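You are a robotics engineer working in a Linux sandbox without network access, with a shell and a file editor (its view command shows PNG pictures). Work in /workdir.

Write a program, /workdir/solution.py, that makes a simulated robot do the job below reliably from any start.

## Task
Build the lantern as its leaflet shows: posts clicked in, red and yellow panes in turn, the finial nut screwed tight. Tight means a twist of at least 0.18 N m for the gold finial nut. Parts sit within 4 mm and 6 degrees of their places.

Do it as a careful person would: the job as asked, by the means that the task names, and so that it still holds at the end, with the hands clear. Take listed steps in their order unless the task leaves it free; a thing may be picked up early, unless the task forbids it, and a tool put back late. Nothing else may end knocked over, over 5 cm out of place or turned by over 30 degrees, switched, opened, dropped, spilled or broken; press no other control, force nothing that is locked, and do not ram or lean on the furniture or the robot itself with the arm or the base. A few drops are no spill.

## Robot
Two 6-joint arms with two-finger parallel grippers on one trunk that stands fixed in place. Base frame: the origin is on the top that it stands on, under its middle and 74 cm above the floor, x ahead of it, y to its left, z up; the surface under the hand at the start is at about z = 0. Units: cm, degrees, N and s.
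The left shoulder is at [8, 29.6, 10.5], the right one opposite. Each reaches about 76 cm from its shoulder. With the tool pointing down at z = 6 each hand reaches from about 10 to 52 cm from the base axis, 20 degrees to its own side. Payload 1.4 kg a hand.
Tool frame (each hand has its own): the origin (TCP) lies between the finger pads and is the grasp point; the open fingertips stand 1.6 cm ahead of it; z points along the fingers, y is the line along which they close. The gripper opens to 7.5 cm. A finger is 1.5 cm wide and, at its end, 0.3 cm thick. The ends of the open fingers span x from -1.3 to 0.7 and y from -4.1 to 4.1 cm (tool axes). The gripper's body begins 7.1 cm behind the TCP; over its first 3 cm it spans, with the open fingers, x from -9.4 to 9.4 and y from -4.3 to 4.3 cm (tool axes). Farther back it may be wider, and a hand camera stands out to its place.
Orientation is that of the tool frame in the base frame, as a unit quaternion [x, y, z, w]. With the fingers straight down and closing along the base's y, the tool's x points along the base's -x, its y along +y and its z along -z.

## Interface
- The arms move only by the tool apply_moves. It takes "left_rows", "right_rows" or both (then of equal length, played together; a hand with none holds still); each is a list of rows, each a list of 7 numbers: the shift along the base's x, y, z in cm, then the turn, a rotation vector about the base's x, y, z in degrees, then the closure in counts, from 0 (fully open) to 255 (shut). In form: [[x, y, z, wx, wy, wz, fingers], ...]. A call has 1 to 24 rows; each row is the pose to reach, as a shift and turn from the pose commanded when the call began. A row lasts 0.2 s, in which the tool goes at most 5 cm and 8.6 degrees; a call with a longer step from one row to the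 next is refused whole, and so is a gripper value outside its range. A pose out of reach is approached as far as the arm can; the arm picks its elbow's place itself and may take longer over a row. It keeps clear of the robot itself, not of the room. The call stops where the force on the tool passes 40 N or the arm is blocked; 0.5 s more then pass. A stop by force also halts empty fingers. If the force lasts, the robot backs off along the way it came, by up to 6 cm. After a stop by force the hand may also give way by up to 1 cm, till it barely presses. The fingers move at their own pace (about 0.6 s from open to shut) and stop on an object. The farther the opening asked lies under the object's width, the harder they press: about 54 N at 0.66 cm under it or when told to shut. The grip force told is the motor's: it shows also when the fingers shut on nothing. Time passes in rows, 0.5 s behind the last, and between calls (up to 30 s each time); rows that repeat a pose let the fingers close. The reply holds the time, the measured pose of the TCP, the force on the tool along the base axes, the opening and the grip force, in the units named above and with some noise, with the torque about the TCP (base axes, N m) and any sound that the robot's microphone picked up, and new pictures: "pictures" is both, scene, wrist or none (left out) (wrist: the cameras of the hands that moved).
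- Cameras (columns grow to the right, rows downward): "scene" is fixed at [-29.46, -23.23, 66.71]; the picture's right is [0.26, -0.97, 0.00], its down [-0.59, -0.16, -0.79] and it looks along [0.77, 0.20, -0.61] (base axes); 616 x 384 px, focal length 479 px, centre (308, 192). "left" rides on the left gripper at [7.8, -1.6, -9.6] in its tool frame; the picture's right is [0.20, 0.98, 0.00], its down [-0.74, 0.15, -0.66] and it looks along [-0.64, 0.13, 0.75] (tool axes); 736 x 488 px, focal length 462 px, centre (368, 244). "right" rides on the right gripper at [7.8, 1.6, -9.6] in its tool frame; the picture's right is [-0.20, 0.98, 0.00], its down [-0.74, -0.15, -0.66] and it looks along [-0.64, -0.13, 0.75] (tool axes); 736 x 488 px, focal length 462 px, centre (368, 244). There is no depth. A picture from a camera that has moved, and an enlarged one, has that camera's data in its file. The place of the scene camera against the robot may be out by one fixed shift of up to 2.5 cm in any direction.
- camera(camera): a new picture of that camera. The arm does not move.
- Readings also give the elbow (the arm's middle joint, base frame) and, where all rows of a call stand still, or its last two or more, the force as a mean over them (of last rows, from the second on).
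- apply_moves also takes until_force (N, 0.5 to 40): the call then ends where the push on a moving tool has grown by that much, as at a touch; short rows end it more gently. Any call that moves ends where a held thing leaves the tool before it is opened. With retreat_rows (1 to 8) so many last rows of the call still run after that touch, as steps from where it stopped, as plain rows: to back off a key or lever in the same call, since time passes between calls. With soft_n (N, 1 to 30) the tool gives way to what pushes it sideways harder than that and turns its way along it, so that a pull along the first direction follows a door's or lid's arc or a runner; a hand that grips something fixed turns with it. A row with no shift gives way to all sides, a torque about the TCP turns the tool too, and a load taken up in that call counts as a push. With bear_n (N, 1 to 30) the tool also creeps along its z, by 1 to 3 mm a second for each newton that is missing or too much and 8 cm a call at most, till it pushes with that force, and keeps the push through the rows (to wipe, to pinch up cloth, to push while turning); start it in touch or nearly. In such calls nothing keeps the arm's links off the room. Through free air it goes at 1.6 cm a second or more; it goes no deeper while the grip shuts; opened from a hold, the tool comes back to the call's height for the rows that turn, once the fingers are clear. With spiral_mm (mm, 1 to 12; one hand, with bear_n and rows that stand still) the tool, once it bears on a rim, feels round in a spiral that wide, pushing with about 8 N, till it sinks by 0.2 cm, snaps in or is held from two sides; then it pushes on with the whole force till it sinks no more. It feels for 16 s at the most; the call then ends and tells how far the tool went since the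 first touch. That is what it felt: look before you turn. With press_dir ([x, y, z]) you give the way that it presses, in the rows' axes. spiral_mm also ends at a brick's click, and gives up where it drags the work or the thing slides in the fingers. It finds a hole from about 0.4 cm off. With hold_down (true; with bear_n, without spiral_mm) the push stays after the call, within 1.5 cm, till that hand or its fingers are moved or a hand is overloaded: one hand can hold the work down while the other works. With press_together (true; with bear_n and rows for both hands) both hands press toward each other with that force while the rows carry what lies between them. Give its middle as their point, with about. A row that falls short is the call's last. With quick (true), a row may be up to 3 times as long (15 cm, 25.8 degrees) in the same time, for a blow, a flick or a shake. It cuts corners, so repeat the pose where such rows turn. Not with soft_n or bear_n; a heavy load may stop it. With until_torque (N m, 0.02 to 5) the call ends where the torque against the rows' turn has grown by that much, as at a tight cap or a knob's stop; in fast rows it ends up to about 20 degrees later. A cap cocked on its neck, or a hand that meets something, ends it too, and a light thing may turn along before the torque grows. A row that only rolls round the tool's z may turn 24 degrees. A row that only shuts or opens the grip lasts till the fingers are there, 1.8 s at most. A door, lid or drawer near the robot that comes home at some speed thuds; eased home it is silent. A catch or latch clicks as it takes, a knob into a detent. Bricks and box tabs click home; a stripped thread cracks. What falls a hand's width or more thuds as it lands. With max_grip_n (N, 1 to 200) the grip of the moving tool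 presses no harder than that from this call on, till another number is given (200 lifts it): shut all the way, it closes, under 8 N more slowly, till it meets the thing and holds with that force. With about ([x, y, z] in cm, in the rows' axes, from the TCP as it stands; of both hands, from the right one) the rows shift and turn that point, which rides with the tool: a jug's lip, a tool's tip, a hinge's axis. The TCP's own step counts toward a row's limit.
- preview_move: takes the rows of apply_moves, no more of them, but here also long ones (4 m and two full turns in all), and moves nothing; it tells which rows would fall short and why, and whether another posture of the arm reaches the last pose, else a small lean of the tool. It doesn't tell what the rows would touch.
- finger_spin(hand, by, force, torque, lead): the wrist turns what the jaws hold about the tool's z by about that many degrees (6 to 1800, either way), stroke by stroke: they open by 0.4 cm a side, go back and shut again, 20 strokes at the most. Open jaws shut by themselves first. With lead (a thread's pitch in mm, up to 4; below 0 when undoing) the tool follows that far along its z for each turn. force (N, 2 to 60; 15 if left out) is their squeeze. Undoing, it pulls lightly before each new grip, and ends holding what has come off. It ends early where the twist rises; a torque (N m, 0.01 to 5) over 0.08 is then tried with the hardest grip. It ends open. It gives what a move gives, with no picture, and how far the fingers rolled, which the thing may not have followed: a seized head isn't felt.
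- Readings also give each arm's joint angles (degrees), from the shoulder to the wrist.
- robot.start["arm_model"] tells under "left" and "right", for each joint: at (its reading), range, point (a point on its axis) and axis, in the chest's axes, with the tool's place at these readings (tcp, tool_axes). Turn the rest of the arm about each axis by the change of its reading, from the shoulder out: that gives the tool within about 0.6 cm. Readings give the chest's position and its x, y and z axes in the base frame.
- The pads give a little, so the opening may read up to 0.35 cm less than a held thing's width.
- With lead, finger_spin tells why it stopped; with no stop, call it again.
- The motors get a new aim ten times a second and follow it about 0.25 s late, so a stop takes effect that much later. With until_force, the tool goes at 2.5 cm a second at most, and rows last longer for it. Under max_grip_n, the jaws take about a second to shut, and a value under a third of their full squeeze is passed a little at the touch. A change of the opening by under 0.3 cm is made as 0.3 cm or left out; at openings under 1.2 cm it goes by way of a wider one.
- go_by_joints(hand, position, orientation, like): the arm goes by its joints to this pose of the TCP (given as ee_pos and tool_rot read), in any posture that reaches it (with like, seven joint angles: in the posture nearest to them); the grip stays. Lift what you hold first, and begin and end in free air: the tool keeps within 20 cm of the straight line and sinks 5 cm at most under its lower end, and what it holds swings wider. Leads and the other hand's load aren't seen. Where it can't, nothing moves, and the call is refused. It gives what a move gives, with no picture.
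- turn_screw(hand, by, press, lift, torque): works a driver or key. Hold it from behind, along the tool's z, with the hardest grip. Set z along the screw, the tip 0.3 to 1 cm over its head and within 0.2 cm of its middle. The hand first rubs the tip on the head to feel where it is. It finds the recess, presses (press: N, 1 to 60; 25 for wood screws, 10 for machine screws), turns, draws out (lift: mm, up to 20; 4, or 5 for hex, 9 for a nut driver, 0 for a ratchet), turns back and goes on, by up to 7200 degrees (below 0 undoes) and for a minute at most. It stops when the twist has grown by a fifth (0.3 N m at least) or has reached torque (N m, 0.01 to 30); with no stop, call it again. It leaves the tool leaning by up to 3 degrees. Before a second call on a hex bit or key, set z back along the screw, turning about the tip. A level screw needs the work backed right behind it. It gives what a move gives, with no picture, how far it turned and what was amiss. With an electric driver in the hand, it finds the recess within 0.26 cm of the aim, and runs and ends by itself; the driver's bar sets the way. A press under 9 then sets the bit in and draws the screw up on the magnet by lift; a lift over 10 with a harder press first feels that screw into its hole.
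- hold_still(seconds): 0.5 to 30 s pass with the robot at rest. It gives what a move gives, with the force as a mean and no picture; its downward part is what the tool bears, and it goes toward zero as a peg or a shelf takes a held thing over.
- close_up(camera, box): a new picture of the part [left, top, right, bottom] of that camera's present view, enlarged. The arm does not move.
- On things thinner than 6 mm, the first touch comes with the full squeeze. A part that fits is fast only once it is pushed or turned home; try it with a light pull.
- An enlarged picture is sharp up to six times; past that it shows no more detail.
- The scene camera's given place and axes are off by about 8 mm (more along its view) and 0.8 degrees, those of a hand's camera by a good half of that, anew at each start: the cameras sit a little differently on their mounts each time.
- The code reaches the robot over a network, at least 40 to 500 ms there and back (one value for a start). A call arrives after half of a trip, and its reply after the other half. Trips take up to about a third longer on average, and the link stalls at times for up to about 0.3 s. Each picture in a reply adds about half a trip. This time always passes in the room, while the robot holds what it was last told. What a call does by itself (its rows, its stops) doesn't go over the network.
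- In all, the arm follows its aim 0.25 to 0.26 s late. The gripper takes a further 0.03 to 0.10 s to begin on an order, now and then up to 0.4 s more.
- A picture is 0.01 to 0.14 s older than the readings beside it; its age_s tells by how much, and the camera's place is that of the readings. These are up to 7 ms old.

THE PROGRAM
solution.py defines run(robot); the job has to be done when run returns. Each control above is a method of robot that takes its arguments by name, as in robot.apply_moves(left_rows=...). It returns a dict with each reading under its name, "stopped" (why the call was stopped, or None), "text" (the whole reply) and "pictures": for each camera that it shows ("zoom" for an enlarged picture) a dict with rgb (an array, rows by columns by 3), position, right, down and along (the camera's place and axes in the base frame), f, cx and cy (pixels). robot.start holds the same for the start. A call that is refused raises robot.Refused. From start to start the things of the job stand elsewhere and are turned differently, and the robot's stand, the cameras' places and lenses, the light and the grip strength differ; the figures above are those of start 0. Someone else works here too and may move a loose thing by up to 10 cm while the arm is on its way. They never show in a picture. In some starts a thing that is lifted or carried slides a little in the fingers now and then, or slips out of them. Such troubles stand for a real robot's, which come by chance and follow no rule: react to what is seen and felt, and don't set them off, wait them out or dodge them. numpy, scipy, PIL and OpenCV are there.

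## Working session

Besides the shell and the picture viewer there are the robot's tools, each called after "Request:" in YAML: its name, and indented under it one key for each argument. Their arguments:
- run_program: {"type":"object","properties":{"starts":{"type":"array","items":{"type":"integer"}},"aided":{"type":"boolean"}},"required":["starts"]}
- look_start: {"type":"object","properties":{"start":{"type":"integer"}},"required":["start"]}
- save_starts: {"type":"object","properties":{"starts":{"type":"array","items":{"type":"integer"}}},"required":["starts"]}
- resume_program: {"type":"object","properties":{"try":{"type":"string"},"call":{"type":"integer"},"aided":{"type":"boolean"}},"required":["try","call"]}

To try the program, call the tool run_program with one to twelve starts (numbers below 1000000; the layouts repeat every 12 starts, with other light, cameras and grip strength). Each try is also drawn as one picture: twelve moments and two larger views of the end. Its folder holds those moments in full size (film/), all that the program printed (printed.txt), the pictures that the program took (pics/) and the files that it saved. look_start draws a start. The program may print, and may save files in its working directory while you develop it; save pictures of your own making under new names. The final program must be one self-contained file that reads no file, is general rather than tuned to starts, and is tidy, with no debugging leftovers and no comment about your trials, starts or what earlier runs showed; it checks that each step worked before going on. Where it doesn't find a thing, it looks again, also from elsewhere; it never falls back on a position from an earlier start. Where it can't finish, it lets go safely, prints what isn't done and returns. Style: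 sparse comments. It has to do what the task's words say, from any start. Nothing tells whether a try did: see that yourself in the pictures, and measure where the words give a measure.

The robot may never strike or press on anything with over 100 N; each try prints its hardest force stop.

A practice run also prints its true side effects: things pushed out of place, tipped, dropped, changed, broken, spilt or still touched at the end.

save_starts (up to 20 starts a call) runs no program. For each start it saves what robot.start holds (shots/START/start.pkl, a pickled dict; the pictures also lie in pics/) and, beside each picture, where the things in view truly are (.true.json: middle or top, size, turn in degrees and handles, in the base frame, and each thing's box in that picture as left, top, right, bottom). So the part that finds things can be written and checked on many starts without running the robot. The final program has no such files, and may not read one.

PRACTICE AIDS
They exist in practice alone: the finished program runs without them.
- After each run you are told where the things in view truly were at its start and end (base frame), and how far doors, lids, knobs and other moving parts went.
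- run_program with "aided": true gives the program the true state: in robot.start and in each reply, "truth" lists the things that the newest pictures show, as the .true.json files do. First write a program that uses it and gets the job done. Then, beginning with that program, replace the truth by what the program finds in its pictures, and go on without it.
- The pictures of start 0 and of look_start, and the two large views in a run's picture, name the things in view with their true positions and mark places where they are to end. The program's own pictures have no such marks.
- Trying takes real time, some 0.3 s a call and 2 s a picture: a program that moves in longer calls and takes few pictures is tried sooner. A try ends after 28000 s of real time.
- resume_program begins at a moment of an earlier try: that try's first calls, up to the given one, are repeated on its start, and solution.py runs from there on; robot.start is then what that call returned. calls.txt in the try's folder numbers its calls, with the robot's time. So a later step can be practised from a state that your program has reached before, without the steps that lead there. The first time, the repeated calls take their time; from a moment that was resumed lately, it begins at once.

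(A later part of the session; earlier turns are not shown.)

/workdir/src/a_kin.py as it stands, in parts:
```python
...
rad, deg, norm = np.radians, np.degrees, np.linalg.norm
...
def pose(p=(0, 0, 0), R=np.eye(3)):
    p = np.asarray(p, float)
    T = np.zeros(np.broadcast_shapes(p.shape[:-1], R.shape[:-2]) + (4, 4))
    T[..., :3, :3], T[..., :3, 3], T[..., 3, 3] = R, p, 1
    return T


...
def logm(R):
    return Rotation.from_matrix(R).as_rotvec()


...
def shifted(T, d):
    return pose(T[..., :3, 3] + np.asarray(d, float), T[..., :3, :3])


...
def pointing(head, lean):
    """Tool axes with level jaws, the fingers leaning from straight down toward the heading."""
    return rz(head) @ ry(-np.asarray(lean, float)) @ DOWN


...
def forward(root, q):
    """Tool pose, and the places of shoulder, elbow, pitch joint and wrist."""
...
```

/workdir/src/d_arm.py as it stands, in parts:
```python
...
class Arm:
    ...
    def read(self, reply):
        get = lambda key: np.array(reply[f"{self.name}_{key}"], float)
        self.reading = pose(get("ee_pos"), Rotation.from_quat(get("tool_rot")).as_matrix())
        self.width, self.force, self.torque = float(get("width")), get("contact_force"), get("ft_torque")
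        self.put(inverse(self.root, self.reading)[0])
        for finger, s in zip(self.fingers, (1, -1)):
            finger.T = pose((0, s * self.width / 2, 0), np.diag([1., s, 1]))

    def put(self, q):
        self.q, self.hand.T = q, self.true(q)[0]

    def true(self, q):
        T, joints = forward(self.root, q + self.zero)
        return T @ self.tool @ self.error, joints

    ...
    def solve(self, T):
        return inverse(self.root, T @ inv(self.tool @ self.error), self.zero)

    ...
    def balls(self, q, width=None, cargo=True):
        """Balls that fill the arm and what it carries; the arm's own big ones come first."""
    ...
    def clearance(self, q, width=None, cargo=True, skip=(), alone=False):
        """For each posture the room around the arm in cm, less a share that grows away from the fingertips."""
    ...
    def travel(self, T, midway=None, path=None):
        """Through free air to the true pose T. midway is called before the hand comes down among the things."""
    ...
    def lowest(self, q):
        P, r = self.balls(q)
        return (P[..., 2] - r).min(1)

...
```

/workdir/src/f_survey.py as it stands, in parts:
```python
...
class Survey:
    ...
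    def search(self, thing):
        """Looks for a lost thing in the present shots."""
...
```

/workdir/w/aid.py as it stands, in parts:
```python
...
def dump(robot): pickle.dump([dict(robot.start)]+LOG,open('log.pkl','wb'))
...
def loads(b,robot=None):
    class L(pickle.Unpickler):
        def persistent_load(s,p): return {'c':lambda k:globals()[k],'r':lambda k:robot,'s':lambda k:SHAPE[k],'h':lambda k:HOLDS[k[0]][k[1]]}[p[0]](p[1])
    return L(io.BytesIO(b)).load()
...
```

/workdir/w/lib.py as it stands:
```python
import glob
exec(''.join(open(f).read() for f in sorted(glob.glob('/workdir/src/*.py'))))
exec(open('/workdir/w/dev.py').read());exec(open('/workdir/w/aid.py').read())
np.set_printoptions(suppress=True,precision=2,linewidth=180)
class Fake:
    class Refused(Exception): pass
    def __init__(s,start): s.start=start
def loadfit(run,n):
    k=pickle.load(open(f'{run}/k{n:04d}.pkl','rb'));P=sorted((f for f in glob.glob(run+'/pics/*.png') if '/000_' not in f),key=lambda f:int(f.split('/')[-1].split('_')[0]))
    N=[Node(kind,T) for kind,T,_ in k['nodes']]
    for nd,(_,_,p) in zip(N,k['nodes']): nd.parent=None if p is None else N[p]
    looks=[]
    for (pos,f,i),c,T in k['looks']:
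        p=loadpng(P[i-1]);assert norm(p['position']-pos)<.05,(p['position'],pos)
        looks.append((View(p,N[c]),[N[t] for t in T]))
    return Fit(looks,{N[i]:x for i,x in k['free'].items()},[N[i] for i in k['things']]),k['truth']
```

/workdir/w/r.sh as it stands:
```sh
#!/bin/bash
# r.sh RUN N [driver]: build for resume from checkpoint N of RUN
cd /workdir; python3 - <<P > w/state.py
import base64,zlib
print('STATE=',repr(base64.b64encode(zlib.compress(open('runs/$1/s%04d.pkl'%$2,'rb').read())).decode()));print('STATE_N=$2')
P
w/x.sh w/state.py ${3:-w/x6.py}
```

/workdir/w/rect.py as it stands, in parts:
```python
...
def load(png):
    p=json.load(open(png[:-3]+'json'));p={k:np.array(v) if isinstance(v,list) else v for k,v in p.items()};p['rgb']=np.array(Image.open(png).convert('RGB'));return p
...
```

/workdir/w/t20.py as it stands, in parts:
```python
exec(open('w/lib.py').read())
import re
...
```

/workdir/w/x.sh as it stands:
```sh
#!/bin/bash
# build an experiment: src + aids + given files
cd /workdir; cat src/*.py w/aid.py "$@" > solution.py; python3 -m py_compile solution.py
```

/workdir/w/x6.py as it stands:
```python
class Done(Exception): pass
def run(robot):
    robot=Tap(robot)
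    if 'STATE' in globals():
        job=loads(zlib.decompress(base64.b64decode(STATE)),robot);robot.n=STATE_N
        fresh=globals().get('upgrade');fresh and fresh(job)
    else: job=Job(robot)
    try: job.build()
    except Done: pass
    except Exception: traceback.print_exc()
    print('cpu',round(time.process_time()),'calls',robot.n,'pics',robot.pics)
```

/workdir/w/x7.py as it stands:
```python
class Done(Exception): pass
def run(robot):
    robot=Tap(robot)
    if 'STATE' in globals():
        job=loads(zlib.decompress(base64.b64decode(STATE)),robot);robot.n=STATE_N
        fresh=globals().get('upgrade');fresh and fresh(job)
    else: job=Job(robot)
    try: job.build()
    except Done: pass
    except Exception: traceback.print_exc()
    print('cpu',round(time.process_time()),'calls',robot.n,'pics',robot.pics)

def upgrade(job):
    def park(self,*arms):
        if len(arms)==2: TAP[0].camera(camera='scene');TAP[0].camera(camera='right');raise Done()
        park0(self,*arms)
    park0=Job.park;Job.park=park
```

View /tmp/m.png

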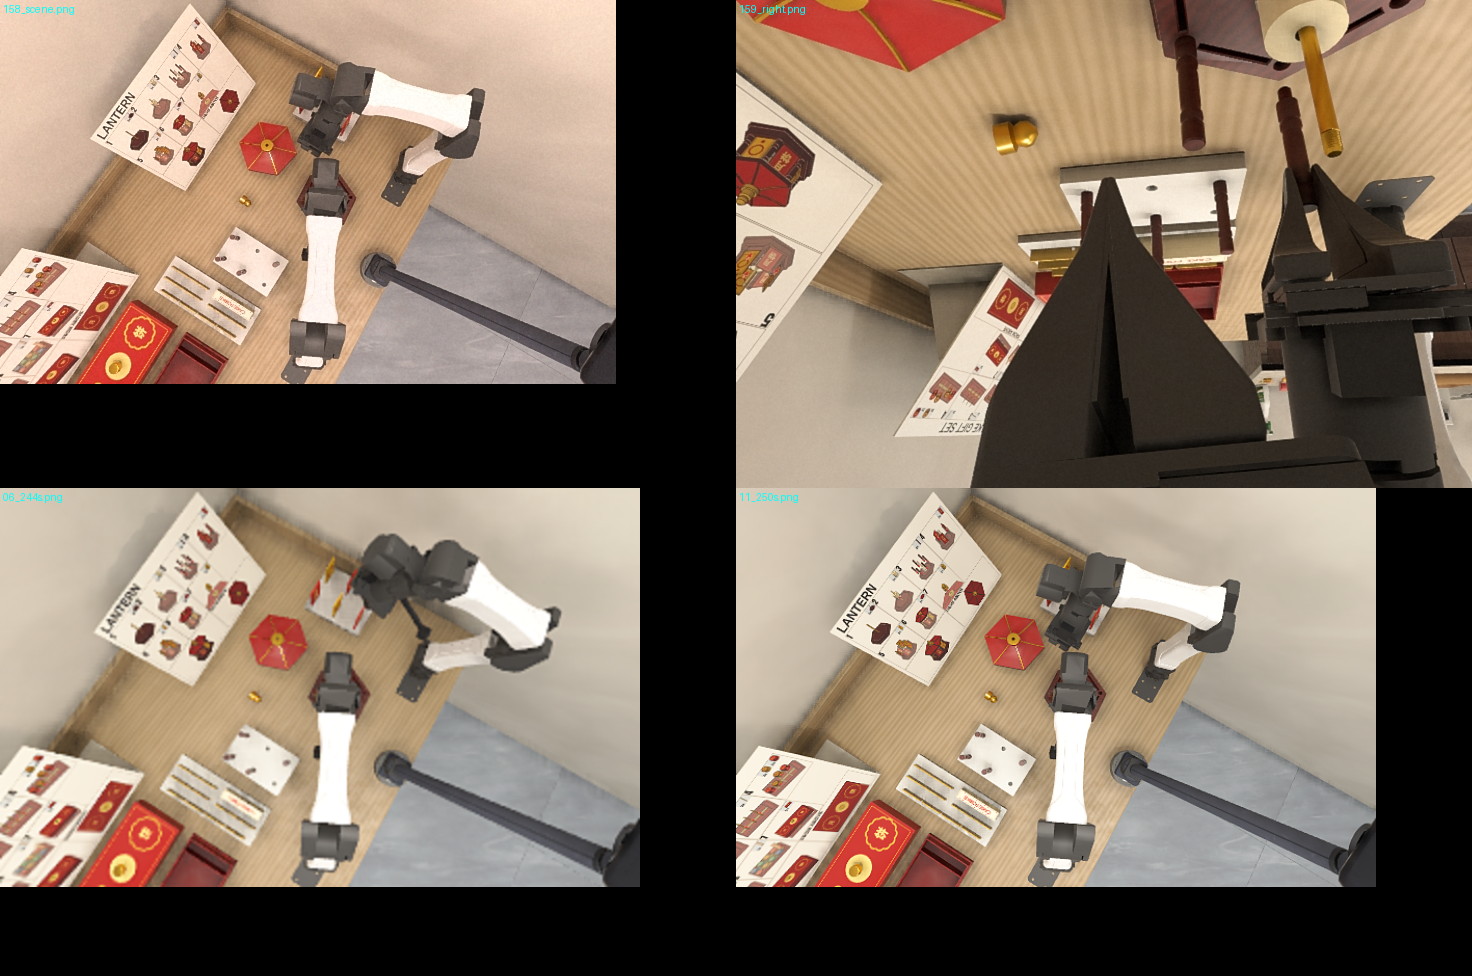

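```bash
cd /workdir && sed -n 140,360p runs/017_start16/printed.txt | cut -c1-230
```

```text
  sweep 892 [0.14 0.27 0.38]
  review base 0.91 [0.1 0.1]
  review pane rack 0.93 [0.1 0.2]
  review post rack 0.95 [0.1 0.2]
  review roof 0.88 [0.  0.1]
  review nut 0.89 [0.  0.4]
  [334] glance base: 1.00:14/0.57:88 all 0.66:112 palm(2.8,0.2) post(6.6,2.0) base(0.2,0.0)
  watch 434 [(1.0, 3.8, array([ 0.42, -0.73, -0.53]), 0.61)]
  [338] fix base: 0.93:189/0.53:89 all 0.85:459 | 0.93:141/0.35:29 all 0.88:370 palm(1.4,0.3) palm(4.0,0.4) post(5.9,1.7) base(0.4,0.1)
  [342] fix base: 0.93:202/0.60:85 all 0.88:480 | 0.93:135/0.42:26 all 0.88:364 palm(0.3,0.1) palm(0.5,0.1) post(1.4,0.7) base(0.2,0.1)
  miss [0.19 0.66] ([-0.0, -0.2, -1.7], [23.9, -18.1, 9.3], -61.0, 2) ([0.0, -0.3, -0.1], [23.4, -10.7, 7.2], 94.0, 0)
  [346] lower 0.4 at [-0.1  -0.08  0.41] right lag [-0.8  1.4 -0.7] F [-0.4 -1.   1.9] tq [0.   0.01 0.02] w 1.09 []
  [347] lower 0.0 at [0.   0.01 0.11] right lag [-0.8  1.5  0.5] F [-0.3 -0.3  1.4] tq [-0.03  0.07  0.03] w 1.09 []
  [348] press right lag [-1.   0.8 -0.1] F [0.  0.  1.9] tq [ 0.    0.04 -0.01] w 1.09 []
  [349] press right lag [-1.4  2.  -0.2] F [ 0.8 -1.2  1.6] tq [0.02 0.07 0.05] w 1.09 []
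  [350] press right lag [-1.8  1.8  0.2] F [ 2.3 -0.1  1.6] tq [0.02 0.05 0.06] w 1.09 []
  [351] press right lag [-1.4  1.7  0.4] F [-0.8 -0.1  2.7] tq [-0.03  0.09 -0.01] w 1.09 []
  [352] press right lag [-1.3  2.   2.5] F [-2.1 -1.8 11.6] tq [-0.35  0.21 -0.02] w 1.09 []
  [353] press right lag [-0.4  4.5  4.3] F [-1.6 -2.5 14.9] tq [-0.39  0.21 -0.05] w 1.09 []
  [354] press right lag [-0.2  6.8  6.8] F [-4.3 -5.7 19.4] tq [-0.19  0.16 -0.05] w 1.09 ['heard: snap']
  [359] fix base: 0.94:165 all 0.87:423 | 0.12:138 all 0.13:380 palm(8.6,0.4) palm(2.7,0.6) base(1.4,1.6)
Setback: the base is not seen where it was
CHECKPOINT 359 t=672
POST  [ 29.9 -14.3   1.3] 11.7 left lean 30.0 30.0
  [364] fix post rack: 1.00:40 all 0.98:106 palm(4.6,0.5) post rack(0.3,0.2)
  [367] fix post rack: 1.00:65 all 0.98:165 palm(1.2,0.2) post rack(0.4,0.1)
  [370] closed left lag [-1.   0.5 -0.1] F [-3.8  0.5  0.3] tq [-0.01 -0.07  0.02] w 1.25 []
  watch 13 [(1.0, 3.7, array([ 0.14,  0.84, -0.52]), 0.68)]
  [376] fix base: 0.21:23/0.76:79 all 0.52:146 | 0.98:119/0.91:46 all 0.96:268 palm(5.0,0.5) palm(11.3,0.7) post(1.4,0.1) base(1.4,1.4)
  [381] fix base: 0.19:56/0.79:89 all 0.50:240 | 0.99:102/0.86:30 all 0.96:206 palm(1.0,0.4) palm(0.6,0.3) post(2.5,0.4) base(0.2,0.5)
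  miss [0.1  0.97] ([0.4, -0.0, 0.3], [29.3, -14.5, 7.1], -126.0, 1) ([0.4, 0.4, -0.1], [22.9, -11.5, 7.2], 91.0, 0)
  [383] lower 0.4 at [ 0.31 -0.38  1.32] left lag [ 2.7 -2.1  9.1] F [ 0.   0.2 11.8] tq [0.26 0.2  0.  ] w 1.25 []
  [387] fix base: 0.19:65/0.88:88 all 0.53:252 | 0.97:106/0.74:27 all 0.94:207 palm(0.7,0.4) palm(0.7,0.2) post(7.6,5.7) base(0.2,0.2)
  miss [0.05 5.83] ([0.4, -0.1, 0.2], [29.0, -14.2, 7.2], -126.0, 7) ([0.4, 0.4, -0.1], [22.9, -11.5, 7.2], 91.0, 0)
  [391] fix base: 0.18:77/0.88:84 all 0.52:242 | 0.96:103/0.81:29 all 0.94:200 palm(0.7,0.2) palm(0.7,0.2) post(1.9,1.7) base(0.1,0.2)
  miss [0.29 1.19] ([0.4, -0.1, 0.3], [29.4, -14.7, 7.1], -126.0, 1) ([0.5, 0.4, -0.1], [22.9, -11.5, 7.2], 91.0, 0)
  [395] lower 0.4 at [ 0.1  -0.19  1.4 ] left lag [ 1.2 -2.3  8. ] F [ 0.1 -1.5  9.6] tq [0.24 0.21 0.02] w 1.25 []
  [398] fix base: 0.12:78/0.91:84 all 0.50:253 | 0.97:102/0.84:33 all 0.95:206 palm(1.4,0.3) palm(0.8,0.2) post(3.4,2.9) base(0.4,0.1)
  miss [0.08 2.73] ([0.5, 0.0, 0.2], [29.1, -14.4, 7.2], -126.0, 3) ([0.5, 0.5, -0.1], [22.9, -11.6, 7.2], 91.0, 0)
  [402] fix base: 0.13:105/0.92:85 all 0.47:290 | 0.97:101/0.87:39 all 0.95:208 palm(1.1,0.3) palm(0.3,0.1) post(0.9,0.8) base(0.2,0.1)
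  miss [0.13 0.99] ([0.5, -0.1, 0.2], [29.2, -14.5, 7.1], -126.0, 1) ([0.5, 0.5, -0.1], [22.9, -11.6, 7.2], 91.0, 0)
  [405] lower 0.4 at [ 0.17 -0.27  1.3 ] left lag [ 1.5 -1.9  7.1] F [-0.4 -0.7  8.9] tq [0.27 0.17 0.  ] w 1.25 []
  [408] fix base: 0.13:106/0.91:87 all 0.47:288 | 0.97:103/0.82:31 all 0.94:206 palm(0.4,0.3) palm(0.3,0.1) post(5.9,4.1) base(0.1,0.0)
  miss [0.1  3.97] ([0.5, -0.1, 0.2], [29.1, -14.3, 7.3], -125.0, 4) ([0.5, 0.5, -0.1], [22.9, -11.6, 7.2], 91.0, 0)
  [412] fix base: 0.13:109/0.90:84 all 0.45:302 | 0.97:100/0.81:39 all 0.93:209 palm(1.0,0.3) palm(0.6,0.1) post(0.2,0.5) base(0.2,0.1)
  miss [0.13 0.66] ([0.5, -0.0, 0.2], [29.2, -14.5, 7.1], -126.0, 1) ([0.5, 0.5, -0.1], [22.9, -11.6, 7.2], 91.0, 0)
  [416] lower 0.4 at [ 0.24 -0.24  1.33] left lag [ 2.2 -1.7  7.3] F [0.  0.6 7.6] tq [ 0.24  0.15 -0.01] w 1.25 []
Setback: the post does not go in
  sweep 1422 [0.12 0.23 0.92]
  review base 0.89 [0.8 0.1]
  review pane rack 0.96 [0.1 0.1]
  review post rack 0.91 [0.1 0.2]
  review roof 0.92 [0.  0.2]
  review nut 0.75 [0.1 0.1]
  watch 52 [(1.0, 3.4, array([ 0.82, -0.07, -0.57]), 0.8)]
  [448] fix base: 0.90:79/0.96:87 all 0.94:274 | 0.92:141/0.90:36 all 0.93:414 palm(1.2,0.2) palm(3.4,0.7) post(5.6,3.6) base(0.1,0.1)
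  [453] fix base: 0.98:104/0.94:81 all 0.95:335 | 0.88:137/0.87:32 all 0.91:405 palm(1.2,0.3) palm(1.3,0.2) post(0.3,0.2) base(0.1,0.1)
  miss [0.1  0.17] ([-0.0, -0.2, 0.1], [29.2, -15.0, 7.3], 176.0, 0) ([0.0, -0.1, -0.1], [22.9, -11.6, 7.2], 91.0, 0)
  [457] lower 0.4 at [-0.05  0.07  0.66] left lag [0.5 1.5 1.2] F [ 0.5 -0.4  0.8] tq [0.1  0.01 0.06] w 1.25 []
  [458] lower 0.0 at [-0.1   0.04  0.08] left lag [-0.5  1.8  2. ] F [ 0.2 -1.   3.8] tq [0.17 0.01 0.04] w 1.25 []
  [459] press left lag [-1.9  0.8  5.2] F [ 3.5 -0.1  7.6] tq [ 0.25  0.04 -0.04] w 1.25 []
  [460] press left lag [-2.8 -0.3  7.8] F [1.5 3.2 8.7] tq [-0.05 -0.04  0.06] w 1.25 ['heard: snap']
  [465] fix base: 0.98:87 all 0.95:301 | 0.92:131 all 0.92:421 palm(0.7,0.2) palm(0.3,0.1) base(0.1,0.1)
  confirm post [  0.92 117.85] 0.04 0.3 ([0.0, -0.3, -0.1], [29.2, -14.9, 5.9], 177.0, 0)
CHECKPOINT 465 t=838
RED  [26.  -6.3  1. ] 11.0 right lean 10.0 10.0
  [470] fix pane rack: 0.99:77 all 0.99:325 palm(1.7,0.6) pane rack(0.1,0.0)
  [473] fix pane rack: 1.00:68 all 0.99:325 palm(0.5,0.1) pane rack(0.3,0.2)
  [477] closed right lag [ 1.   0.8 -0.8] F [-0.2  0.6  0. ] tq [-0.01 -0.01  0.02] w 0.31 []
  [480] glance base: 0.99:138/0.96:72 all 0.93:345 palm(0.7,0.5) red(0.8,0.5) base(0.0,0.1)
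  watch 160 [(1.0, 3.9, array([-0.31, -0.88, -0.36]), 0.92)]
  [484] fix base: 0.92:222/0.97:71 all 0.93:613 | 0.89:176/1.00:101 all 0.92:515 palm(1.4,0.5) palm(3.1,0.6) red(1.3,0.7) base(0.2,0.2)
  [492] fix base: 0.94:253/0.90:40 all 0.93:602 | 0.84:208/1.00:88 all 0.88:559 palm(0.9,0.2) palm(0.6,0.1) red(0.4,0.4) base(0.2,0.2)
  miss [0.16 0.59] ([0.1, -0.3, -0.0], [25.8, -5.9, 7.5], -28.0, 0) ([0.0, -0.2, -0.1], [22.9, -11.5, 7.2], 92.0, 0)
  [496] lower 0.7 at [-0.02  0.11  0.93] right lag [0.  0.2 0.7] F [ 0.  -1.2  1.1] tq [-0.02  0.05  0.02] w 0.31 []
  [497] lower -0.1 at [-0.04  0.03  0.02] right lag [-0.3  0.5  1.9] F [1.7 1.9 8.7] tq [-0.14 -0.09  0.02] w 0.31 []
  [501] fix base: 0.92:248 all 0.92:590 | 0.78:231 all 0.86:582 palm(1.1,0.2) palm(1.0,0.2) base(0.1,0.1)
  confirm red [  0.98 110.45] 0.09 0.1 ([0.1, -0.2, -0.0], [25.9, -6.1, 5.7], -28.0, 0)
CHECKPOINT 501 t=890
RED  [ 16.6 -11.9   1.1] 11.6 right lean 20.0 20.0
  [505] fix pane rack: 1.00:57 all 0.99:248 palm(3.2,0.5) pane rack(0.3,0.1)
  [508] fix pane rack: 1.00:67 all 0.98:316 palm(0.4,0.1) pane rack(0.2,0.0)
  [512] closed right lag [ 0.3  1.5 -0.6] F [-0.1  0.8  0.9] tq [ 0.03 -0.04 -0.06] w 0.31 []
  watch 266 [(1.0, 3.9, array([-0.46, -0.79, -0.4 ]), 0.48)]
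  [519] fix base: 0.90:189/0.96:71 all 0.93:651 | 0.86:135/1.00:44 all 0.89:422 palm(2.2,0.6) palm(2.7,0.7) red(5.2,2.9) base(0.2,0.2)
  [524] fix base: 0.93:192/0.84:44 all 0.94:615 | 0.83:121/0.96:25 all 0.86:383 palm(0.7,0.3) palm(0.2,0.1) red(0.9,0.5) base(0.2,0.3)
  miss [0.04 1.31] ([0.0, -0.1, -0.0], [16.6, -11.8, 7.5], 92.0, 1) ([0.0, -0.2, -0.1], [22.9, -11.5, 7.2], 92.0, 0)
  [527] lower 0.7 at [-0.02  0.02  0.67] right lag [-0.7  0.1 -0.8] F [0.2 0.5 1.2] tq [-0.05  0.03  0.01] w 0.31 []
  [528] lower -0.1 at [0.01 0.02 0.04] right lag [-0.6  0.3  0.6] F [0.2 1.  6.9] tq [-0.26  0.03  0.01] w 0.31 []
  [532] fix base: 0.83:172 all 0.89:590 | 0.81:123 all 0.86:365 palm(0.6,0.4) palm(0.6,0.2) base(0.1,0.0)
  confirm red [ 0.85 58.45] 0.26 3.1 ([0.0, -0.2, 0.0], [16.4, -11.7, 5.7], 92.0, 4)
CHECKPOINT 532 t=939
RED  [ 26.1 -17.1   1.1] 10.2 right lean 15.0 15.0
  [537] fix pane rack: 0.99:85 all 0.96:296 palm(2.5,0.3) pane rack(0.2,0.1)
  [540] fix pane rack: 0.99:81 all 0.98:315 palm(0.5,0.1) pane rack(0.2,0.1)
  [543] closed right lag [-0.1  1.1 -0.7] F [4.6 0.5 3.8] tq [0.01 0.05 0.03] w 0.31 []
  watch 441 [(1.0, 3.3, array([ 0.27, -0.71, -0.65]), 0.75)]
  [549] fix base: 0.83:149/0.99:74 all 0.91:504 | 0.95:103/0.92:52 all 0.96:327 palm(0.7,0.5) palm(2.3,0.4) red(1.6,0.7) base(0.1,0.2)
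  [555] fix base: 0.87:174/0.84:36 all 0.90:543 | 0.90:90/1.00:41 all 0.96:302 palm(1.1,0.4) palm(0.8,0.2) red(0.2,0.3) base(0.5,0.3)
  miss [0.2  1.18] ([-0.0, -0.3, 0.0], [26.2, -16.7, 7.3], 32.0, 1) ([0.0, -0.3, -0.1], [22.9, -11.5, 7.2], 92.0, 0)
  [559] lower 0.7 at [-0.22 -0.12  1.29] right lag [-1.5  0.3  4.3] F [-0.8 -1.4 21.8] tq [-0.25  0.28  0.01] w 0.31 []
  [563] fix base: 0.82:182/0.74:34 all 0.88:530 | 0.90:88/1.00:44 all 0.96:300 palm(0.7,0.0) palm(0.6,0.1) red(0.8,0.4) base(0.1,0.1)
  miss [0.03 0.53] ([0.0, -0.2, 0.0], [26.1, -16.9, 7.5], 31.0, 0) ([0.0, -0.3, -0.1], [22.9, -11.5, 7.2], 92.0, 0)
  [564] lower 0.7 at [0.08 0.03 1.28] right lag [0.8 2.3 4.2] F [-0.4  0.  20. ] tq [-0.31  0.39 -0.02] w 0.31 []
  [568] fix base: 0.87:178/0.83:47 all 0.90:548 | 0.94:89/0.98:35 all 0.96:286 palm(0.8,0.1) palm(0.4,0.1) red(3.9,2.5) base(0.2,0.1)
  miss [0.14 2.38] ([-0.0, -0.2, -0.0], [26.0, -16.9, 7.6], 31.0, 2) ([0.0, -0.3, -0.1], [22.9, -11.5, 7.2], 92.0, 0)
  [572] fix base: 0.84:182/0.66:28 all 0.90:526 | 0.91:96/1.00:42 all 0.95:305 palm(0.4,0.2) palm(0.2,0.1) red(0.2,0.1) base(0.1,0.1)
  miss [0.12 0.27] ([0.0, -0.3, -0.0], [26.1, -17.0, 7.5], 31.0, 0) ([0.1, -0.3, -0.1], [22.9, -11.5, 7.2], 92.0, 0)
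  [574] lower 0.7 at [-0.03  0.04  1.29] right lag [-1.7  0.4  4. ] F [-0.7 -1.8 21.4] tq [-0.26  0.3   0.04] w 0.31 []
  [578] fix base: 0.85:171/0.78:26 all 0.90:517 | 0.91:90/1.00:48 all 0.96:309 palm(0.8,0.2) palm(0.4,0.1) red(0.2,0.1) base(0.3,0.1)
  miss [0.1  0.12] ([-0.1, -0.3, -0.0], [26.3, -16.9, 7.5], 31.0, 0) ([0.1, -0.3, -0.1], [22.9, -11.5, 7.2], 92.0, 0)
  [582] lower 0.7 at [-0.05  0.04  0.76] right lag [ 0.   1.7 -0.4] F [ 0.7 -0.2  2.1] tq [-0.01  0.03  0.04] w 0.31 []
  [583] lower -0.1 at [-0.07 -0.01  0.  ] right lag [-0.6  1.6  0.6] F [0.6 0.  2.7] tq [-0.07  0.11  0.02] w 0.31 []
  [587] fix base: 0.84:154 all 0.91:518 | 0.86:90 all 0.95:293 palm(0.7,0.3) palm(0.5,0.1) base(0.1,0.1)
  confirm red [ 0.98 81.76] 0.11 0.3 ([-0.0, -0.3, -0.0], [26.1, -16.8, 5.7], 31.0, 0)
CHECKPOINT 587 t=1010
YELLOW  [19.7 -6.4  1. ] 11.5 right lean 15.0 15.0
  [591] fix pane rack: 0.99:85 all 0.98:233 palm(1.6,0.3) pane rack(0.1,0.0)
  [594] fix pane rack: 0.99:92 all 0.99:258 palm(0.5,0.0) pane rack(0.3,0.0)
  [598] closed right lag [-0.6  1.4 -0.6] F [-0.3  0.5  1.2] tq [ 0.   -0.03  0.01] w 0.31 []
  watch 103 [(1.0, 3.3, array([ 0.19, -0.81, -0.56]), 0.79)]
  [604] fix base: 0.81:159/0.95:75 all 0.86:583 | 0.80:73/1.00:57 all 0.88:302 palm(3.0,0.4) palm(3.0,0.6) yellow(2.1,0.5) base(0.3,0.2)
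  [609] fix base: 0.78:162/0.89:44 all 0.85:541 | 0.84:84/0.91:34 all 0.86:292 palm(1.2,0.3) palm(0.6,0.2) yellow(0.4,0.5) base(0.5,0.4)
  miss [0.19 1.04] ([0.1, -0.2, 0.0], [19.5, -6.1, 7.4], 32.0, 0) ([0.1, -0.3, -0.1], [22.9, -11.5, 7.2], 92.0, 0)
  [611] lower 0.7 at [ 0.02 -0.05  0.8 ] right lag [-0.3 -0.5  0. ] F [0.9 2.  1.7] tq [-0.04  0.02 -0.02] w 0.31 []
  [612] lower -0.1 at [-0.06 -0.03  0.01] right lag [-0.9 -0.9  1.1] F [ 0.5 -0.8  5.3] tq [-0.09  0.1  -0.04] w 0.31 []
  [616] fix base: 0.83:156 all 0.90:551 | 0.70:110 all 0.84:380 palm(0.8,0.2) palm(0.3,0.1) base(0.1,0.1)
  confirm yellow [ 0.96 85.55] 0.07 0.6 ([0.0, -0.2, -0.0], [19.7, -6.2, 5.7], 32.0, 0)
CHECKPOINT 616 t=1052
YELLOW  [ 19.9 -17.3   1.1] 8.1 right lean 30.0 30.0
  [620] fix pane rack: 1.00:47 all 0.95:107 palm(0.9,0.5) pane rack(0.1,0.1)
  [623] fix pane rack: 1.00:72 all 0.97:151 palm(0.9,0.1) pane rack(0.5,0.2)
  [627] closed right lag [-0.4  1.2 -0.7] F [-1.2 -1.2  0.5] tq [ 0.01 -0.01  0.  ] w 0.31 []
  watch 346 [(1.0, 3.9, array([-0.1 , -0.73, -0.67]), 0.69)]
  [633] fix base: 0.84:90/0.97:68 all 0.90:374 | 0.87:82/0.94:34 all 0.94:317 palm(1.2,0.5) palm(3.8,0.6) yellow(5.5,1.0) base(0.3,0.3)
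  [639] fix base: 0.79:103/0.93:29 all 0.89:394 | 0.78:50/1.00:21 all 0.92:268 palm(0.9,0.2) palm(0.2,0.1) yellow(0.0,0.4) base(0.2,0.2)
  miss [0.05 0.74] ([0.0, -0.2, -0.0], [19.9, -17.0, 7.5], -28.0, 0) ([0.1, -0.2, -0.1], [22.9, -11.5, 7.2], 92.0, 0)
  [640] lower 0.7 at [0.   0.01 0.63] right lag [-0.8  1.5 -0.9] F [0.  0.6 0.8] tq [-0.03  0.01  0.  ] w 0.31 []
  [641] lower -0.1 at [ 0.02 -0.02  0.01] right lag [-0.5  1.3  0.2] F [-0.9  1.4  5.7] tq [-0.07  0.06 -0.04] w 0.31 []
  [645] fix base: 0.71:91 all 0.89:392 | 0.64:45 all 0.90:275 palm(1.2,0.2) palm(1.6,0.1) base(0.3,0.0)
  confirm yellow [ 0.91 53.64] 0.16 0.3 ([-0.0, -0.1, -0.2], [20.0, -17.0, 5.7], -28.0, 0)
CHECKPOINT 645 t=1095
YELLOW  [ 29.2 -11.6   1. ] 5.7 right lean 45.0 45.0
  [650] fix pane rack: 1.00:56 all 0.98:119 palm(1.7,0.3) pane rack(0.2,0.0)
  [653] fix pane rack: 1.00:65 all 0.98:148 palm(0.6,0.0) pane rack(0.2,0.0)
  [657] closed right lag [ 0.4  0.2 -0.6] F [ 0.9 -0.1  0.8] tq [-0.05  0.03 -0.04] w 0.31 []
  watch 484 [(1.0, 3.2, array([ 0.74,  0.  , -0.67]), 0.75)]
  [664] fix base: 1.00:11/0.99:78 all 0.89:290 | 0.80:130/0.95:55 all 0.87:491 palm(1.7,0.6) palm(2.2,0.1) yellow(1.7,0.8) base(0.2,0.1)
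  [671] fix base: 1.00:47/0.95:22 all 0.92:339 | 0.71:99/1.00:40 all 0.86:442 palm(2.0,0.2) palm(1.0,0.4) yellow(0.9,0.2) base(0.7,0.1)
  miss [0.25 0.41] ([0.1, -0.3, -0.1], [29.0, -11.2, 7.5], 92.0, 0) ([0.1, -0.3, -0.1], [22.9, -11.5, 7.2], 92.0, 0)
  [675] lower 0.7 at [-0.07  0.03  0.71] right lag [-0.6  2.2 -0.3] F [-0.3 -0.4  1.9] tq [-0.01  0.11  0.  ] w 0.31 []
  [676] lower -0.1 at [-0.   -0.01 -0.05] right lag [-0.7  2.1  0.2] F [-0.6  0.4  2.8] tq [-0.05  0.09 -0.06] w 0.31 []
  [680] fix base: 0.92:34 all 0.93:310 | 0.67:93 all 0.87:449 palm(0.4,0.3) palm(0.3,0.1) base(0.0,0.1)
  confirm yellow [ 0.96 68.27] 0.17 3.8 ([0.0, -0.3, -0.1], [29.4, -11.4, 5.7], 92.0, 4)
CHECKPOINT 680 t=1146
ROOF  [ 23.  -11.7  10. ] 12.4 right lean 20.0 20.0
  [684] glance roof: 0.95:58 all 0.95:58 palm(1.8,0.3) roof(0.1,0.0)
  [686] fix roof: 0.90:188 all 0.90:188 palm(1.0,0.3) roof(0.0,0.0)
  [689] fix roof: 0.83:227 all 0.83:227 palm(0.7,0.0) roof(0.4,0.1)
  [693] closed right lag [0.7 1.5 1.1] F [-5.1 -1.8  1.8] tq [-0.03 -0.19 -0.06] w 3.47 []
  watch 232 [(1.0, 3.6, array([-0.11, -0.91, -0.39]), 0.73)]
  [698] fix base: 0.00:0/0.87:216 all 0.87:216 | 0.79:75/0.70:126 all 0.80:488 palm(2.5,0.6) palm(1.5,0.4) roof(0.3,7.4) base(0.2,0.4)
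  [702] fix base: 0.00:0/0.86:214 all 0.86:214 | 0.80:68/0.77:127 all 0.80:460 palm(0.8,0.2) palm(0.1,0.0) roof(0.0,0.1) base(0.4,0.1)
  miss [0.18 0.17] ([0.0, 0.0, 0.3], [22.9, -11.7, 16.3], -89.0, 0) ([0.1, -0.3, -0.1], [22.9, -11.5, 7.2], 92.0, 0)
  [704] lower 3.5 at [0.07 0.06 3.65] right lag [-1.   1.9 -0.9] F [0.7 2.5 2.6] tq [-0.05  0.06 -0.01] w 3.47 []
  [705] lower -0.1 at [ 0.03 -0.02  3.53] right lag [0. 0. 0.] F [-3.1 -2.6  5.6] tq [0.04 0.01 0.02] w 3.47 ['stopped in row 5 (right hand): the force on the tool passed its limit at 54 N (the readings are from after the stop); t
  [709] fix base: 0.00:0 all 0.91:157 | 0.73:54 all 0.82:341 palm(1.8,0.3) palm(0.5,0.1) base(0.3,0.2)
  confirm roof [  0.88 329.7 ] 0.03 0.1 ([0.1, -0.1, 0.1], [22.9, -11.6, 11.7], -87.0, 0)
CHECKPOINT 709 t=1188
NUT DETOUR [ 44. -12.   0.] 7.8 right lean 41.0 34.0
  [714] fix nut: 0.73:94 all 0.73:94 palm(7.8,0.1) nut(0.4,0.0)
  [717] fix nut: 0.71:104 all 0.71:104 palm(1.5,0.1) nut(0.4,0.6)
  [720] closed right lag [-2.2 -0.8 -0.6] F [-2.4 -1.2  1.4] tq [ 0.02  0.03 -0.03] w 2.69 []
  [724] lower -0.1 at [-0.02 -0.03 -0.3 ] right lag [-3.7 -2.1 -0.4] F [-3.2 -1.   1.6] tq [-0.09  0.01 -0.01] w 2.69 []
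NUT  [ 23.  -11.7  14. ] 9.7 right lean 20.0 20.0
  [731] fix nut: 0.93:88 all 0.93:88 palm(4.9,0.3) nut(0.5,1.3)
  [734] fix nut: 0.95:94 all 0.95:94 palm(1.3,0.1) nut(0.7,1.3)
  [738] closed right lag [-1.9 -2.4 -1.1] F [ 1.1 -0.3  1. ] tq [ 0.02 -0.01  0.01] w 2.69 []
  watch 192 [(1.0, 3.5, array([-0.08, -0.99, -0.12]), 0.7)]
  [743] fix base: 0.00:0/0.85:51 all 0.82:206 | 1.00:3/0.95:20 all 0.71:84 palm(1.2,0.3) palm(2.8,0.6) nut(0.9,0.3) base(0.3,0.4)
  [747] fix base: 0.00:0/0.79:51 all 0.82:207 | 1.00:3/0.92:19 all 0.69:84 palm(1.0,0.1) palm(0.9,0.1) nut(0.2,0.0) base(0.3,0.3)
  miss [0.06 0.35] ([0.1, -0.2, 0.1], [22.9, -11.5, 16.4], -96.0, 1) ([0.1, -0.3, -0.1], [22.9, -11.5, 7.2], 92.0, 0)
CHECKPOINT 748 t=1259
  [749] lower 0.5 at [0.07 0.02 0.61] right lag [-2.6 -2.  -0.5] F [0.2 3.  0.9] tq [-0.02  0.01 -0.02] w 2.69 []
  [750] lower 0.4 at [0.   0.04 0.3 ] right lag [-2.6 -1.6 -1.4] F [2.  2.2 0.1] tq [ 0.03  0.11 -0.07] w 2.69 []
  [751] lower 0.3 at [0.02 0.01 0.3 ] right lag [-2.4 -1.5 -1.4] F [1.8 2.9 0.3] tq [-0.19  0.1  -0.09] w 2.69 []
  [752] lower 0.2 at [-0.02  0.03  0.28] right lag [-2.6 -1.3 -0.6] F [1.9 3.1 3.2] tq [-0.25  0.07 -0.05] w 2.69 []
  [753] lower 0.1 at [ 0.   -0.    0.25] right lag [-2.6 -1.3  1. ] F [-0.1  2.6  8.5] tq [-0.36 -0.01 -0.09] w 2.69 []
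  [754] lower 0.0 at [ 0.   -0.02  0.19] right lag [-2.5 -1.5  2.9] F [-1.   2.2 13.2] tq [-0.28 -0.03 -0.01] w 2.69 []
  PEEK down [('base', [22.9, -11.5, 7.2], 92.0, 0), ('roof', [22.9, -11.7, 11.7], -87.0, 0), (' nut', [22.9, -11.5, 16.1], -97.0, 0)]
range -80.0 85.0 z 14.155302171405527
  [756] turn 0 z 14.13 a 1 right lag [-0.3  0.2  1.8] F [-0.6 -3.   8. ] tq [-0.01  0.04  0.06] w 2.69 []
  PEEK 0 [('base', [22.9, -11.5, 7.2], 92.0, 0), ('roof', [22.9, -11.7, 11.7], -87.0, 0), (' nut', [22.9, -11.5, 16.1], -154.0, 0)]
  [762] turn 1 z 14.10 a 1 right lag [-0.8  0.4  1.5] F [-0.2 -1.9  3.3] tq [ 0.07 -0.08  0.07] w 2.54 []
  [767] turn 2 z 14.12 a 1 right lag [ 0.4 -0.3  1.7] F [-1.  -2.6  4.6] tq [-0.21  0.02  0.09] w 2.65 []
  [772] turn 3 z 14.05 a 1 right lag [-0.7 -0.1  1. ] F [0.8 2.3 8.3] tq [-0.37  0.07  0.03] w 2.65 []
  PEEK 3 [('base', [22.9, -11.5, 7.2], 92.0, 0), ('roof', [22.9, -11.7, 11.7], -87.0, 0), (' nut', [22.9, -11.5, 15.9], -141.0, 0)]
  [778] turn 4 z 14.12 a 1 right lag [ 0.3 -0.5  1.7] F [-1.9 -2.3  6.4] tq [-0.01 -0.2   0.13] w 2.54 []
  [783] turn 5 z 14.11 a 1 right lag [-0.6  0.3  1.6] F [-0.3 -1.4  4. ] tq [-0.3   0.24  0.07] w 2.65 []
  [788] turn 6 z 14.06 a 1 right lag [-1.   0.2  1.1] F [-0.9 -2.1  3.6] tq [-0.18  0.05  0.09] w 2.65 []
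  PEEK 6 [('base', [22.9, -11.6, 7.2], 92.0, 0), ('roof', [22.9, -11.7, 11.7], -87.0, 0), (' nut', [22.9, -11.6, 15.8], -140.0, 0)]
  [794] turn 7 z 14.04 a 0 right lag [-0.8  0.2  0.9] F [ 0.6 -2.3  3.8] tq [-0.07  0.24  0.13] w 2.54 []
  [799] turn 8 z 14.12 a 1 right lag [-0.1 -0.1  1.7] F [2.2 2.5 9.2] tq [-0.33  0.16  0.09] w 2.65 []
  [804] turn 9 z 14.05 a 0 right lag [-0.4  0.3  1. ] F [ 0.  -2.9  3.1] tq [0.1  0.02 0.09] w 2.65 []
  PEEK 9 [('base', [22.9, -11.6, 7.2], 92.0, 0), ('roof', [23.0, -11.7, 11.7], -87.0, 0), (' nut', [22.9, -11.6, 15.7], -141.0, 0)]
  [810] turn 10 z 14.09 a 0 right lag [-0.3  0.2  1.4] F [-0.3 -3.9  2.3] tq [ 0.22 -0.13  0.08] w 2.5 []
  [815] turn 11 z 14.08 a 0 right lag [ 0.2 -0.2  1.3] F [-1.2 -1.8  5.1] tq [-0.02 -0.03  0.07] w 2.65 []
  [820] turn 12 z 14.09 a 1 right lag [-0.2 -0.3  1.4] F [-1.8 -1.6  4.3] tq [-0.22  0.01  0.07] w 2.65 []
  PEEK 12 [('base', [22.9, -11.6, 7.2], 92.0, 0), ('roof', [23.0, -11.7, 11.7], -87.0, 0), (' nut', [22.9, -11.6, 15.6], -142.0, 0)]
  [826] turn 13 z 14.01 a 1 right lag [-0.3  0.1  0.6] F [1.7 1.2 6.7] tq [-0.2   0.15  0.07] w 2.5 []
  [831] turn 14 z 14.01 a 1 right lag [-0.9  0.2  0.6] F [-0.6 -1.2  3.8] tq [-0.25  0.1   0.1 ] w 2.65 []
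  [836] turn 15 z 14.07 a 0 right lag [-0.2 -0.1  1.2] F [1.2 2.2 6.6] tq [-0.23  0.1   0.09] w 2.65 []
  PEEK 15 [('base', [22.9, -11.6, 7.2], 92.0, 0), ('roof', [23.0, -11.7, 11.7], -87.0, 0), (' nut', [22.9, -11.6, 15.4], -141.0, 0)]
  [842] turn 16 z 14.09 a 1 right lag [ 0.7 -0.3  1.4] F [-0.6 -2.   3.8] tq [-0.29  0.07  0.07] w 2.5 []
  [847] turn 17 z 14.12 a 2 right lag [0. 0. 0.] F [0.8 0.7 1.9] tq [ 0.05 -0.06 -0.01] w 2.65 ['stopped in row 18 (right hand): the torque grew by the amount asked; the commanded pose is now the measured one']
  PEEK 17 [('base', [22.9, -11.6, 7.2], 92.0, 0), ('roof', [23.0, -11.7, 11.6], -87.0, 0), (' nut', [22.9, -11.6, 15.3], -23.0, 0)]
cpu 69 calls 850 pics 215
```

```bash
cd /workdir
cat > w/t21.py <<'E'
exec(open('w/lib.py').read())
d=pickle.load(open('shots/16/start.pkl','rb'));r=Fake(d)
job=loads(open('runs/019_start16/s0111.pkl','rb').read(),r)
fit,_=None,None
k=pickle.load(open('runs/019_start16/k0125.pkl','rb'))
print([(kind,T[:3,3]) for kind,T,_ in k['nodes'] if kind=='palm'])
L,R=job.room.arms
import json
T=[T for kind,T,_ in k['nodes'] if kind=='palm' and T[1,3]>-10][0]
T=shifted(T,(0,0,0));T[:3,3]=(23,-3.5,12.5);L.put(L.solve(T)[0]);R.put(rad([17,-4,89,81,24,-70.]));R.width=0.;L.width=1.25
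P,r=R.balls(R.q[None]);Q,s=L.balls(L.q[None])
D=norm(P[0][:,None]-Q[0],axis=-1)-r[:,None]-s
i,j=np.unravel_index(D.argmin(),D.shape);print(D.min(),i,j,P[0][i],r[i],Q[0][j],s[j],deg(L.q))
print(R.true(R.q)[1],L.true(L.q)[1],L.camera.place,R.camera.place)
E
python3 w/t21.py
```

```text
[('palm', array([ 26.9 , -27.81,  26.89])), ('palm', array([24.99, -1.99, 20.19]))]
6.760538959151789 68 15 [ 30.35 -14.    29.48] 1.1 [27.89 -7.29 23.14] 1.7 [-64.87  12.24  90.84  55.86   1.64  11.59]
[[  7.93 -29.42  10.5 ]
 [  6.22 -29.93  36.85]
 [ 29.09 -23.16  45.03]
 [ 30.71 -22.68  37.82]] [[ 6.85 28.2  10.5 ]
 [ 9.32 22.91 36.26]
 [19.97  0.05 36.43]
 [21.07 -2.32 29.5 ]] [18.38  6.3  18.69] [ 30.35 -30.51  25.74]
```

```bash
cd /workdir && python3 - <<'E'
s=open('w/x6.py').read()
open('w/x7.py','w').write(s+'''
def upgrade(job):
    room=job.room;L,R=room.arms;rnd=np.random.default_rng(3);out=[]
    job.park(L,R)
    for k in range(5):
        while 1:
            T=pose(rnd.uniform((16,-16,19),(34,-2,23)),pointing(rnd.uniform(-130,0),rnd.uniform(10,45)))
            q,rm=L.solve(T)
            if rm>5 and L.clearance(q[None])[0]>1: break
        L.travel(T);n=0
        while n<45:
            q=rad(rnd.uniform((-20,-45,40,-20,-60,-110),(110,60,150,83,60,110)))
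            if not -2.5>R.clearance(q[None])[0]>-9 or R.lowest(q[None])[0]<6: continue
            Q=R.q+np.arange(1,25)[:,None]/24*(q-R.q);P=forward(R.root,Q)[0]
            rows=[[*(T[:3,3]-R.command[:3,3]).tolist(),*deg(logm(T[:3,:3]@R.command[:3,:3].T)).tolist(),255] for T in P]
            t=TAP[0].preview_move(right_rows=rows)['text'];n+=1
            out.append((L.q,Q,t))
            if len(out)<4: print(t[:900])
    pickle.dump(out,open('prev.pkl','wb'));raise SystemExit
''')
E
sed -i 's/raise SystemExit/STOP[0]=0/' w/x7.py; w/r.sh 017_start16 111 w/x7.py
```

```text
(no output)
```

Request:
resume_program:
  try: "017_start16"
  call: 111

```text
start 16: the program ran to its end; ended at 307 s after 233 calls; force stops 0; side effects: none; picture: runs/020_start16/film.png
truly, at the start (base frame, cm): lantern base middle [23.4, -10.6, 7.2], turned 94.0 degrees; red lantern pane middle [29.9, -33.0, 5.1], turned -89.0 degrees; yellow lantern pane middle [30.0, -41.6, 5.1], turned -89.0 degrees; red lantern pane middle [37.5, -41.5, 5.1], turned -89.0 degrees; yellow lantern pane middle [37.4, -32.9, 5.1], turned -89.0 degrees; red lantern pane middle [44.9, -32.8, 5.1], turned -89.0 degrees; yellow lantern pane middle [45.0, -41.4, 5.1], turned -89.0 degrees; ring light middle [49.8, 14.5, 2.2], turned -154.0 degrees; lantern roof middle [47.8, -15.4, 1.9], turned -100.0 degrees; lantern post middle [26.4, 20.6, 5.3], turned -91.0 degrees; lantern post middle [26.3, 13.6, 5.3], turned -91.0 degrees; lantern post middle [33.4, 20.4, 5.3], turned -91.0 degrees; lantern post middle [33.3, 13.4, 5.3], turned -91.0 degrees; lantern post middle [40.4, 20.3, 5.3], turned -91.0 degrees; lantern post middle [40.3, 13.3, 5.3], turned -91.0 degrees; gold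 finial nut middle [44.3, 2.8, 1.3], turned 176.0 degrees
truly, at the end (base frame, cm): lantern base middle [23.4, -10.6, 7.2], turned 94.0 degrees; red lantern pane middle [29.9, -33.0, 5.1], turned -89.0 degrees; yellow lantern pane middle [30.0, -41.6, 5.1], turned -89.0 degrees; red lantern pane middle [37.5, -41.5, 5.1], turned -89.0 degrees; yellow lantern pane middle [37.4, -32.9, 5.1], turned -89.0 degrees; red lantern pane middle [44.9, -32.8, 5.1], turned -89.0 degrees; yellow lantern pane middle [45.0, -41.4, 5.1], turned -89.0 degrees; ring light middle [23.5, -10.5, 4.8], turned 163.0 degrees; lantern roof middle [47.8, -15.4, 1.9], turned -100.0 degrees; lantern post middle [26.4, 20.6, 5.3], turned -91.0 degrees; lantern post middle [26.3, 13.6, 5.3], turned -91.0 degrees; lantern post middle [33.4, 20.4, 5.3], turned -91.0 degrees; lantern post middle [29.4, -6.5, 5.9], turned -126.0 degrees; lantern post middle [40.4, 20.3, 5.3], turned -91.0 degrees; lantern post middle [40.3, 13.3, 5.3], turned -91.0 degrees; gold finial nut middle [44.3, 2.8, 1.3], turned 176.0 degrees
right hand would fall short: row 9, 10, 11, 12, 13, 14, 15, 16, 17, 18, 19, 20, 21, 22, 23, 24 (row 9: the arm would meet the other arm; short by 0.7 cm and 4.0 degrees; another posture of the arm reaches the last pose)
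right hand would fall short: row 7, 8, 9, 10, 11, 12, 13, 14, 15, 16, 17, 18, 19, 20, 21, 22, 23, 24 (row 7: the arm would meet the other arm; short by 0.4 cm and 1.0 degrees; another posture of the arm reaches the last pose)
right hand would fall short: row 14, 15, 16, 17, 18, 19, 20, 21, 22, 23, 24 (row 14: the arm would meet the other arm; short by 0.6 cm and 1.0 degrees; no clear posture reaches the last pose from here)
CHECKPOINT 344 t=293
cpu 3 calls 344 pics 0
```

```bash
cd /workdir && cat > w/t22.py <<'E'
exec(open('w/lib.py').read())
import re,collections
d=pickle.load(open('shots/16/start.pkl','rb'));r=Fake(d)
job=loads(open('runs/019_start16/s0111.pkl','rb').read(),r);L,R=job.room.arms;L.width=R.width=0.
D=pickle.load(open('runs/020_start16/prev.pkl','rb'));why=collections.Counter();bad=[];good=[]
for qL,Q,t in D:
    m=re.search(r'\(row (\d+): ([^;)]*)',t);n=int(m[1])-1 if m else 24;why[m[2] if m else 'ok']+=1
    good+=[(qL,q) for q in Q[:n]]
    if m and 'other arm' in m[2]: bad.append((qL,Q[n]))
    elif m: print(m[2],deg(Q[n]).round())
print(why)
pickle.dump((good,bad),open('/tmp/gb.pkl','wb'))
def gap(qL,q):
    P,r=R.balls(q[None]);Q,s=L.balls(qL[None]);D=norm(P[0][:,None]-Q[0],axis=-1)-r[:,None]-s
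    return D.min(),*np.unravel_index(D.argmin(),D.shape)
B=np.array([gap(*x) for x in bad]);print(np.percentile(B[:,0],[0,10,25,50,75,90,100]));print(B[np.argsort(-B[:,0])][:30].T)
G=np.array([gap(*x)[0] for x in good]);print(np.percentile(G,[0,1,5,10]))
E
python3 w/t22.py
```

```text
the arm would meet the robot's body [ 36. -26. 135.  73.  47. -53.]
the arm is stretched [ 79.  -8.  76.  -3.  50. -78.]
Counter({'the arm would meet the other arm': 179, 'ok': 44, "the arm would meet the robot's body": 1, 'the arm is stretched': 1})
[-5.39 -3.31 -2.69 -1.76  0.09  2.22  6.21]
[[  6.21   6.08   5.27   5.23   5.15   4.89   4.     3.95   3.78   3.48   3.34   3.31   2.81   2.73   2.68   2.39   2.34   2.28   2.2    1.76   1.69   1.68   1.51   1.5    1.33
    1.33   1.22   1.21   0.99   0.97]
 [  7.    40.    34.    40.     5.     6.     3.     5.    30.    10.    40.    10.     4.    10.     3.    15.    43.     4.    34.    10.     3.     4.    10.     4.    34.
   30.     3.    30.    36.     4.  ]
 [  8.     9.     8.     9.    13.     9.    11.     9.    15.    20.    15.    25.    11.     9.    13.     9.   103.    11.    15.    25.    13.    11.    20.    11.     7.
   11.    11.    13.    15.    11.  ]]
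[-4.97 -3.41 -2.57 -1.83]
```

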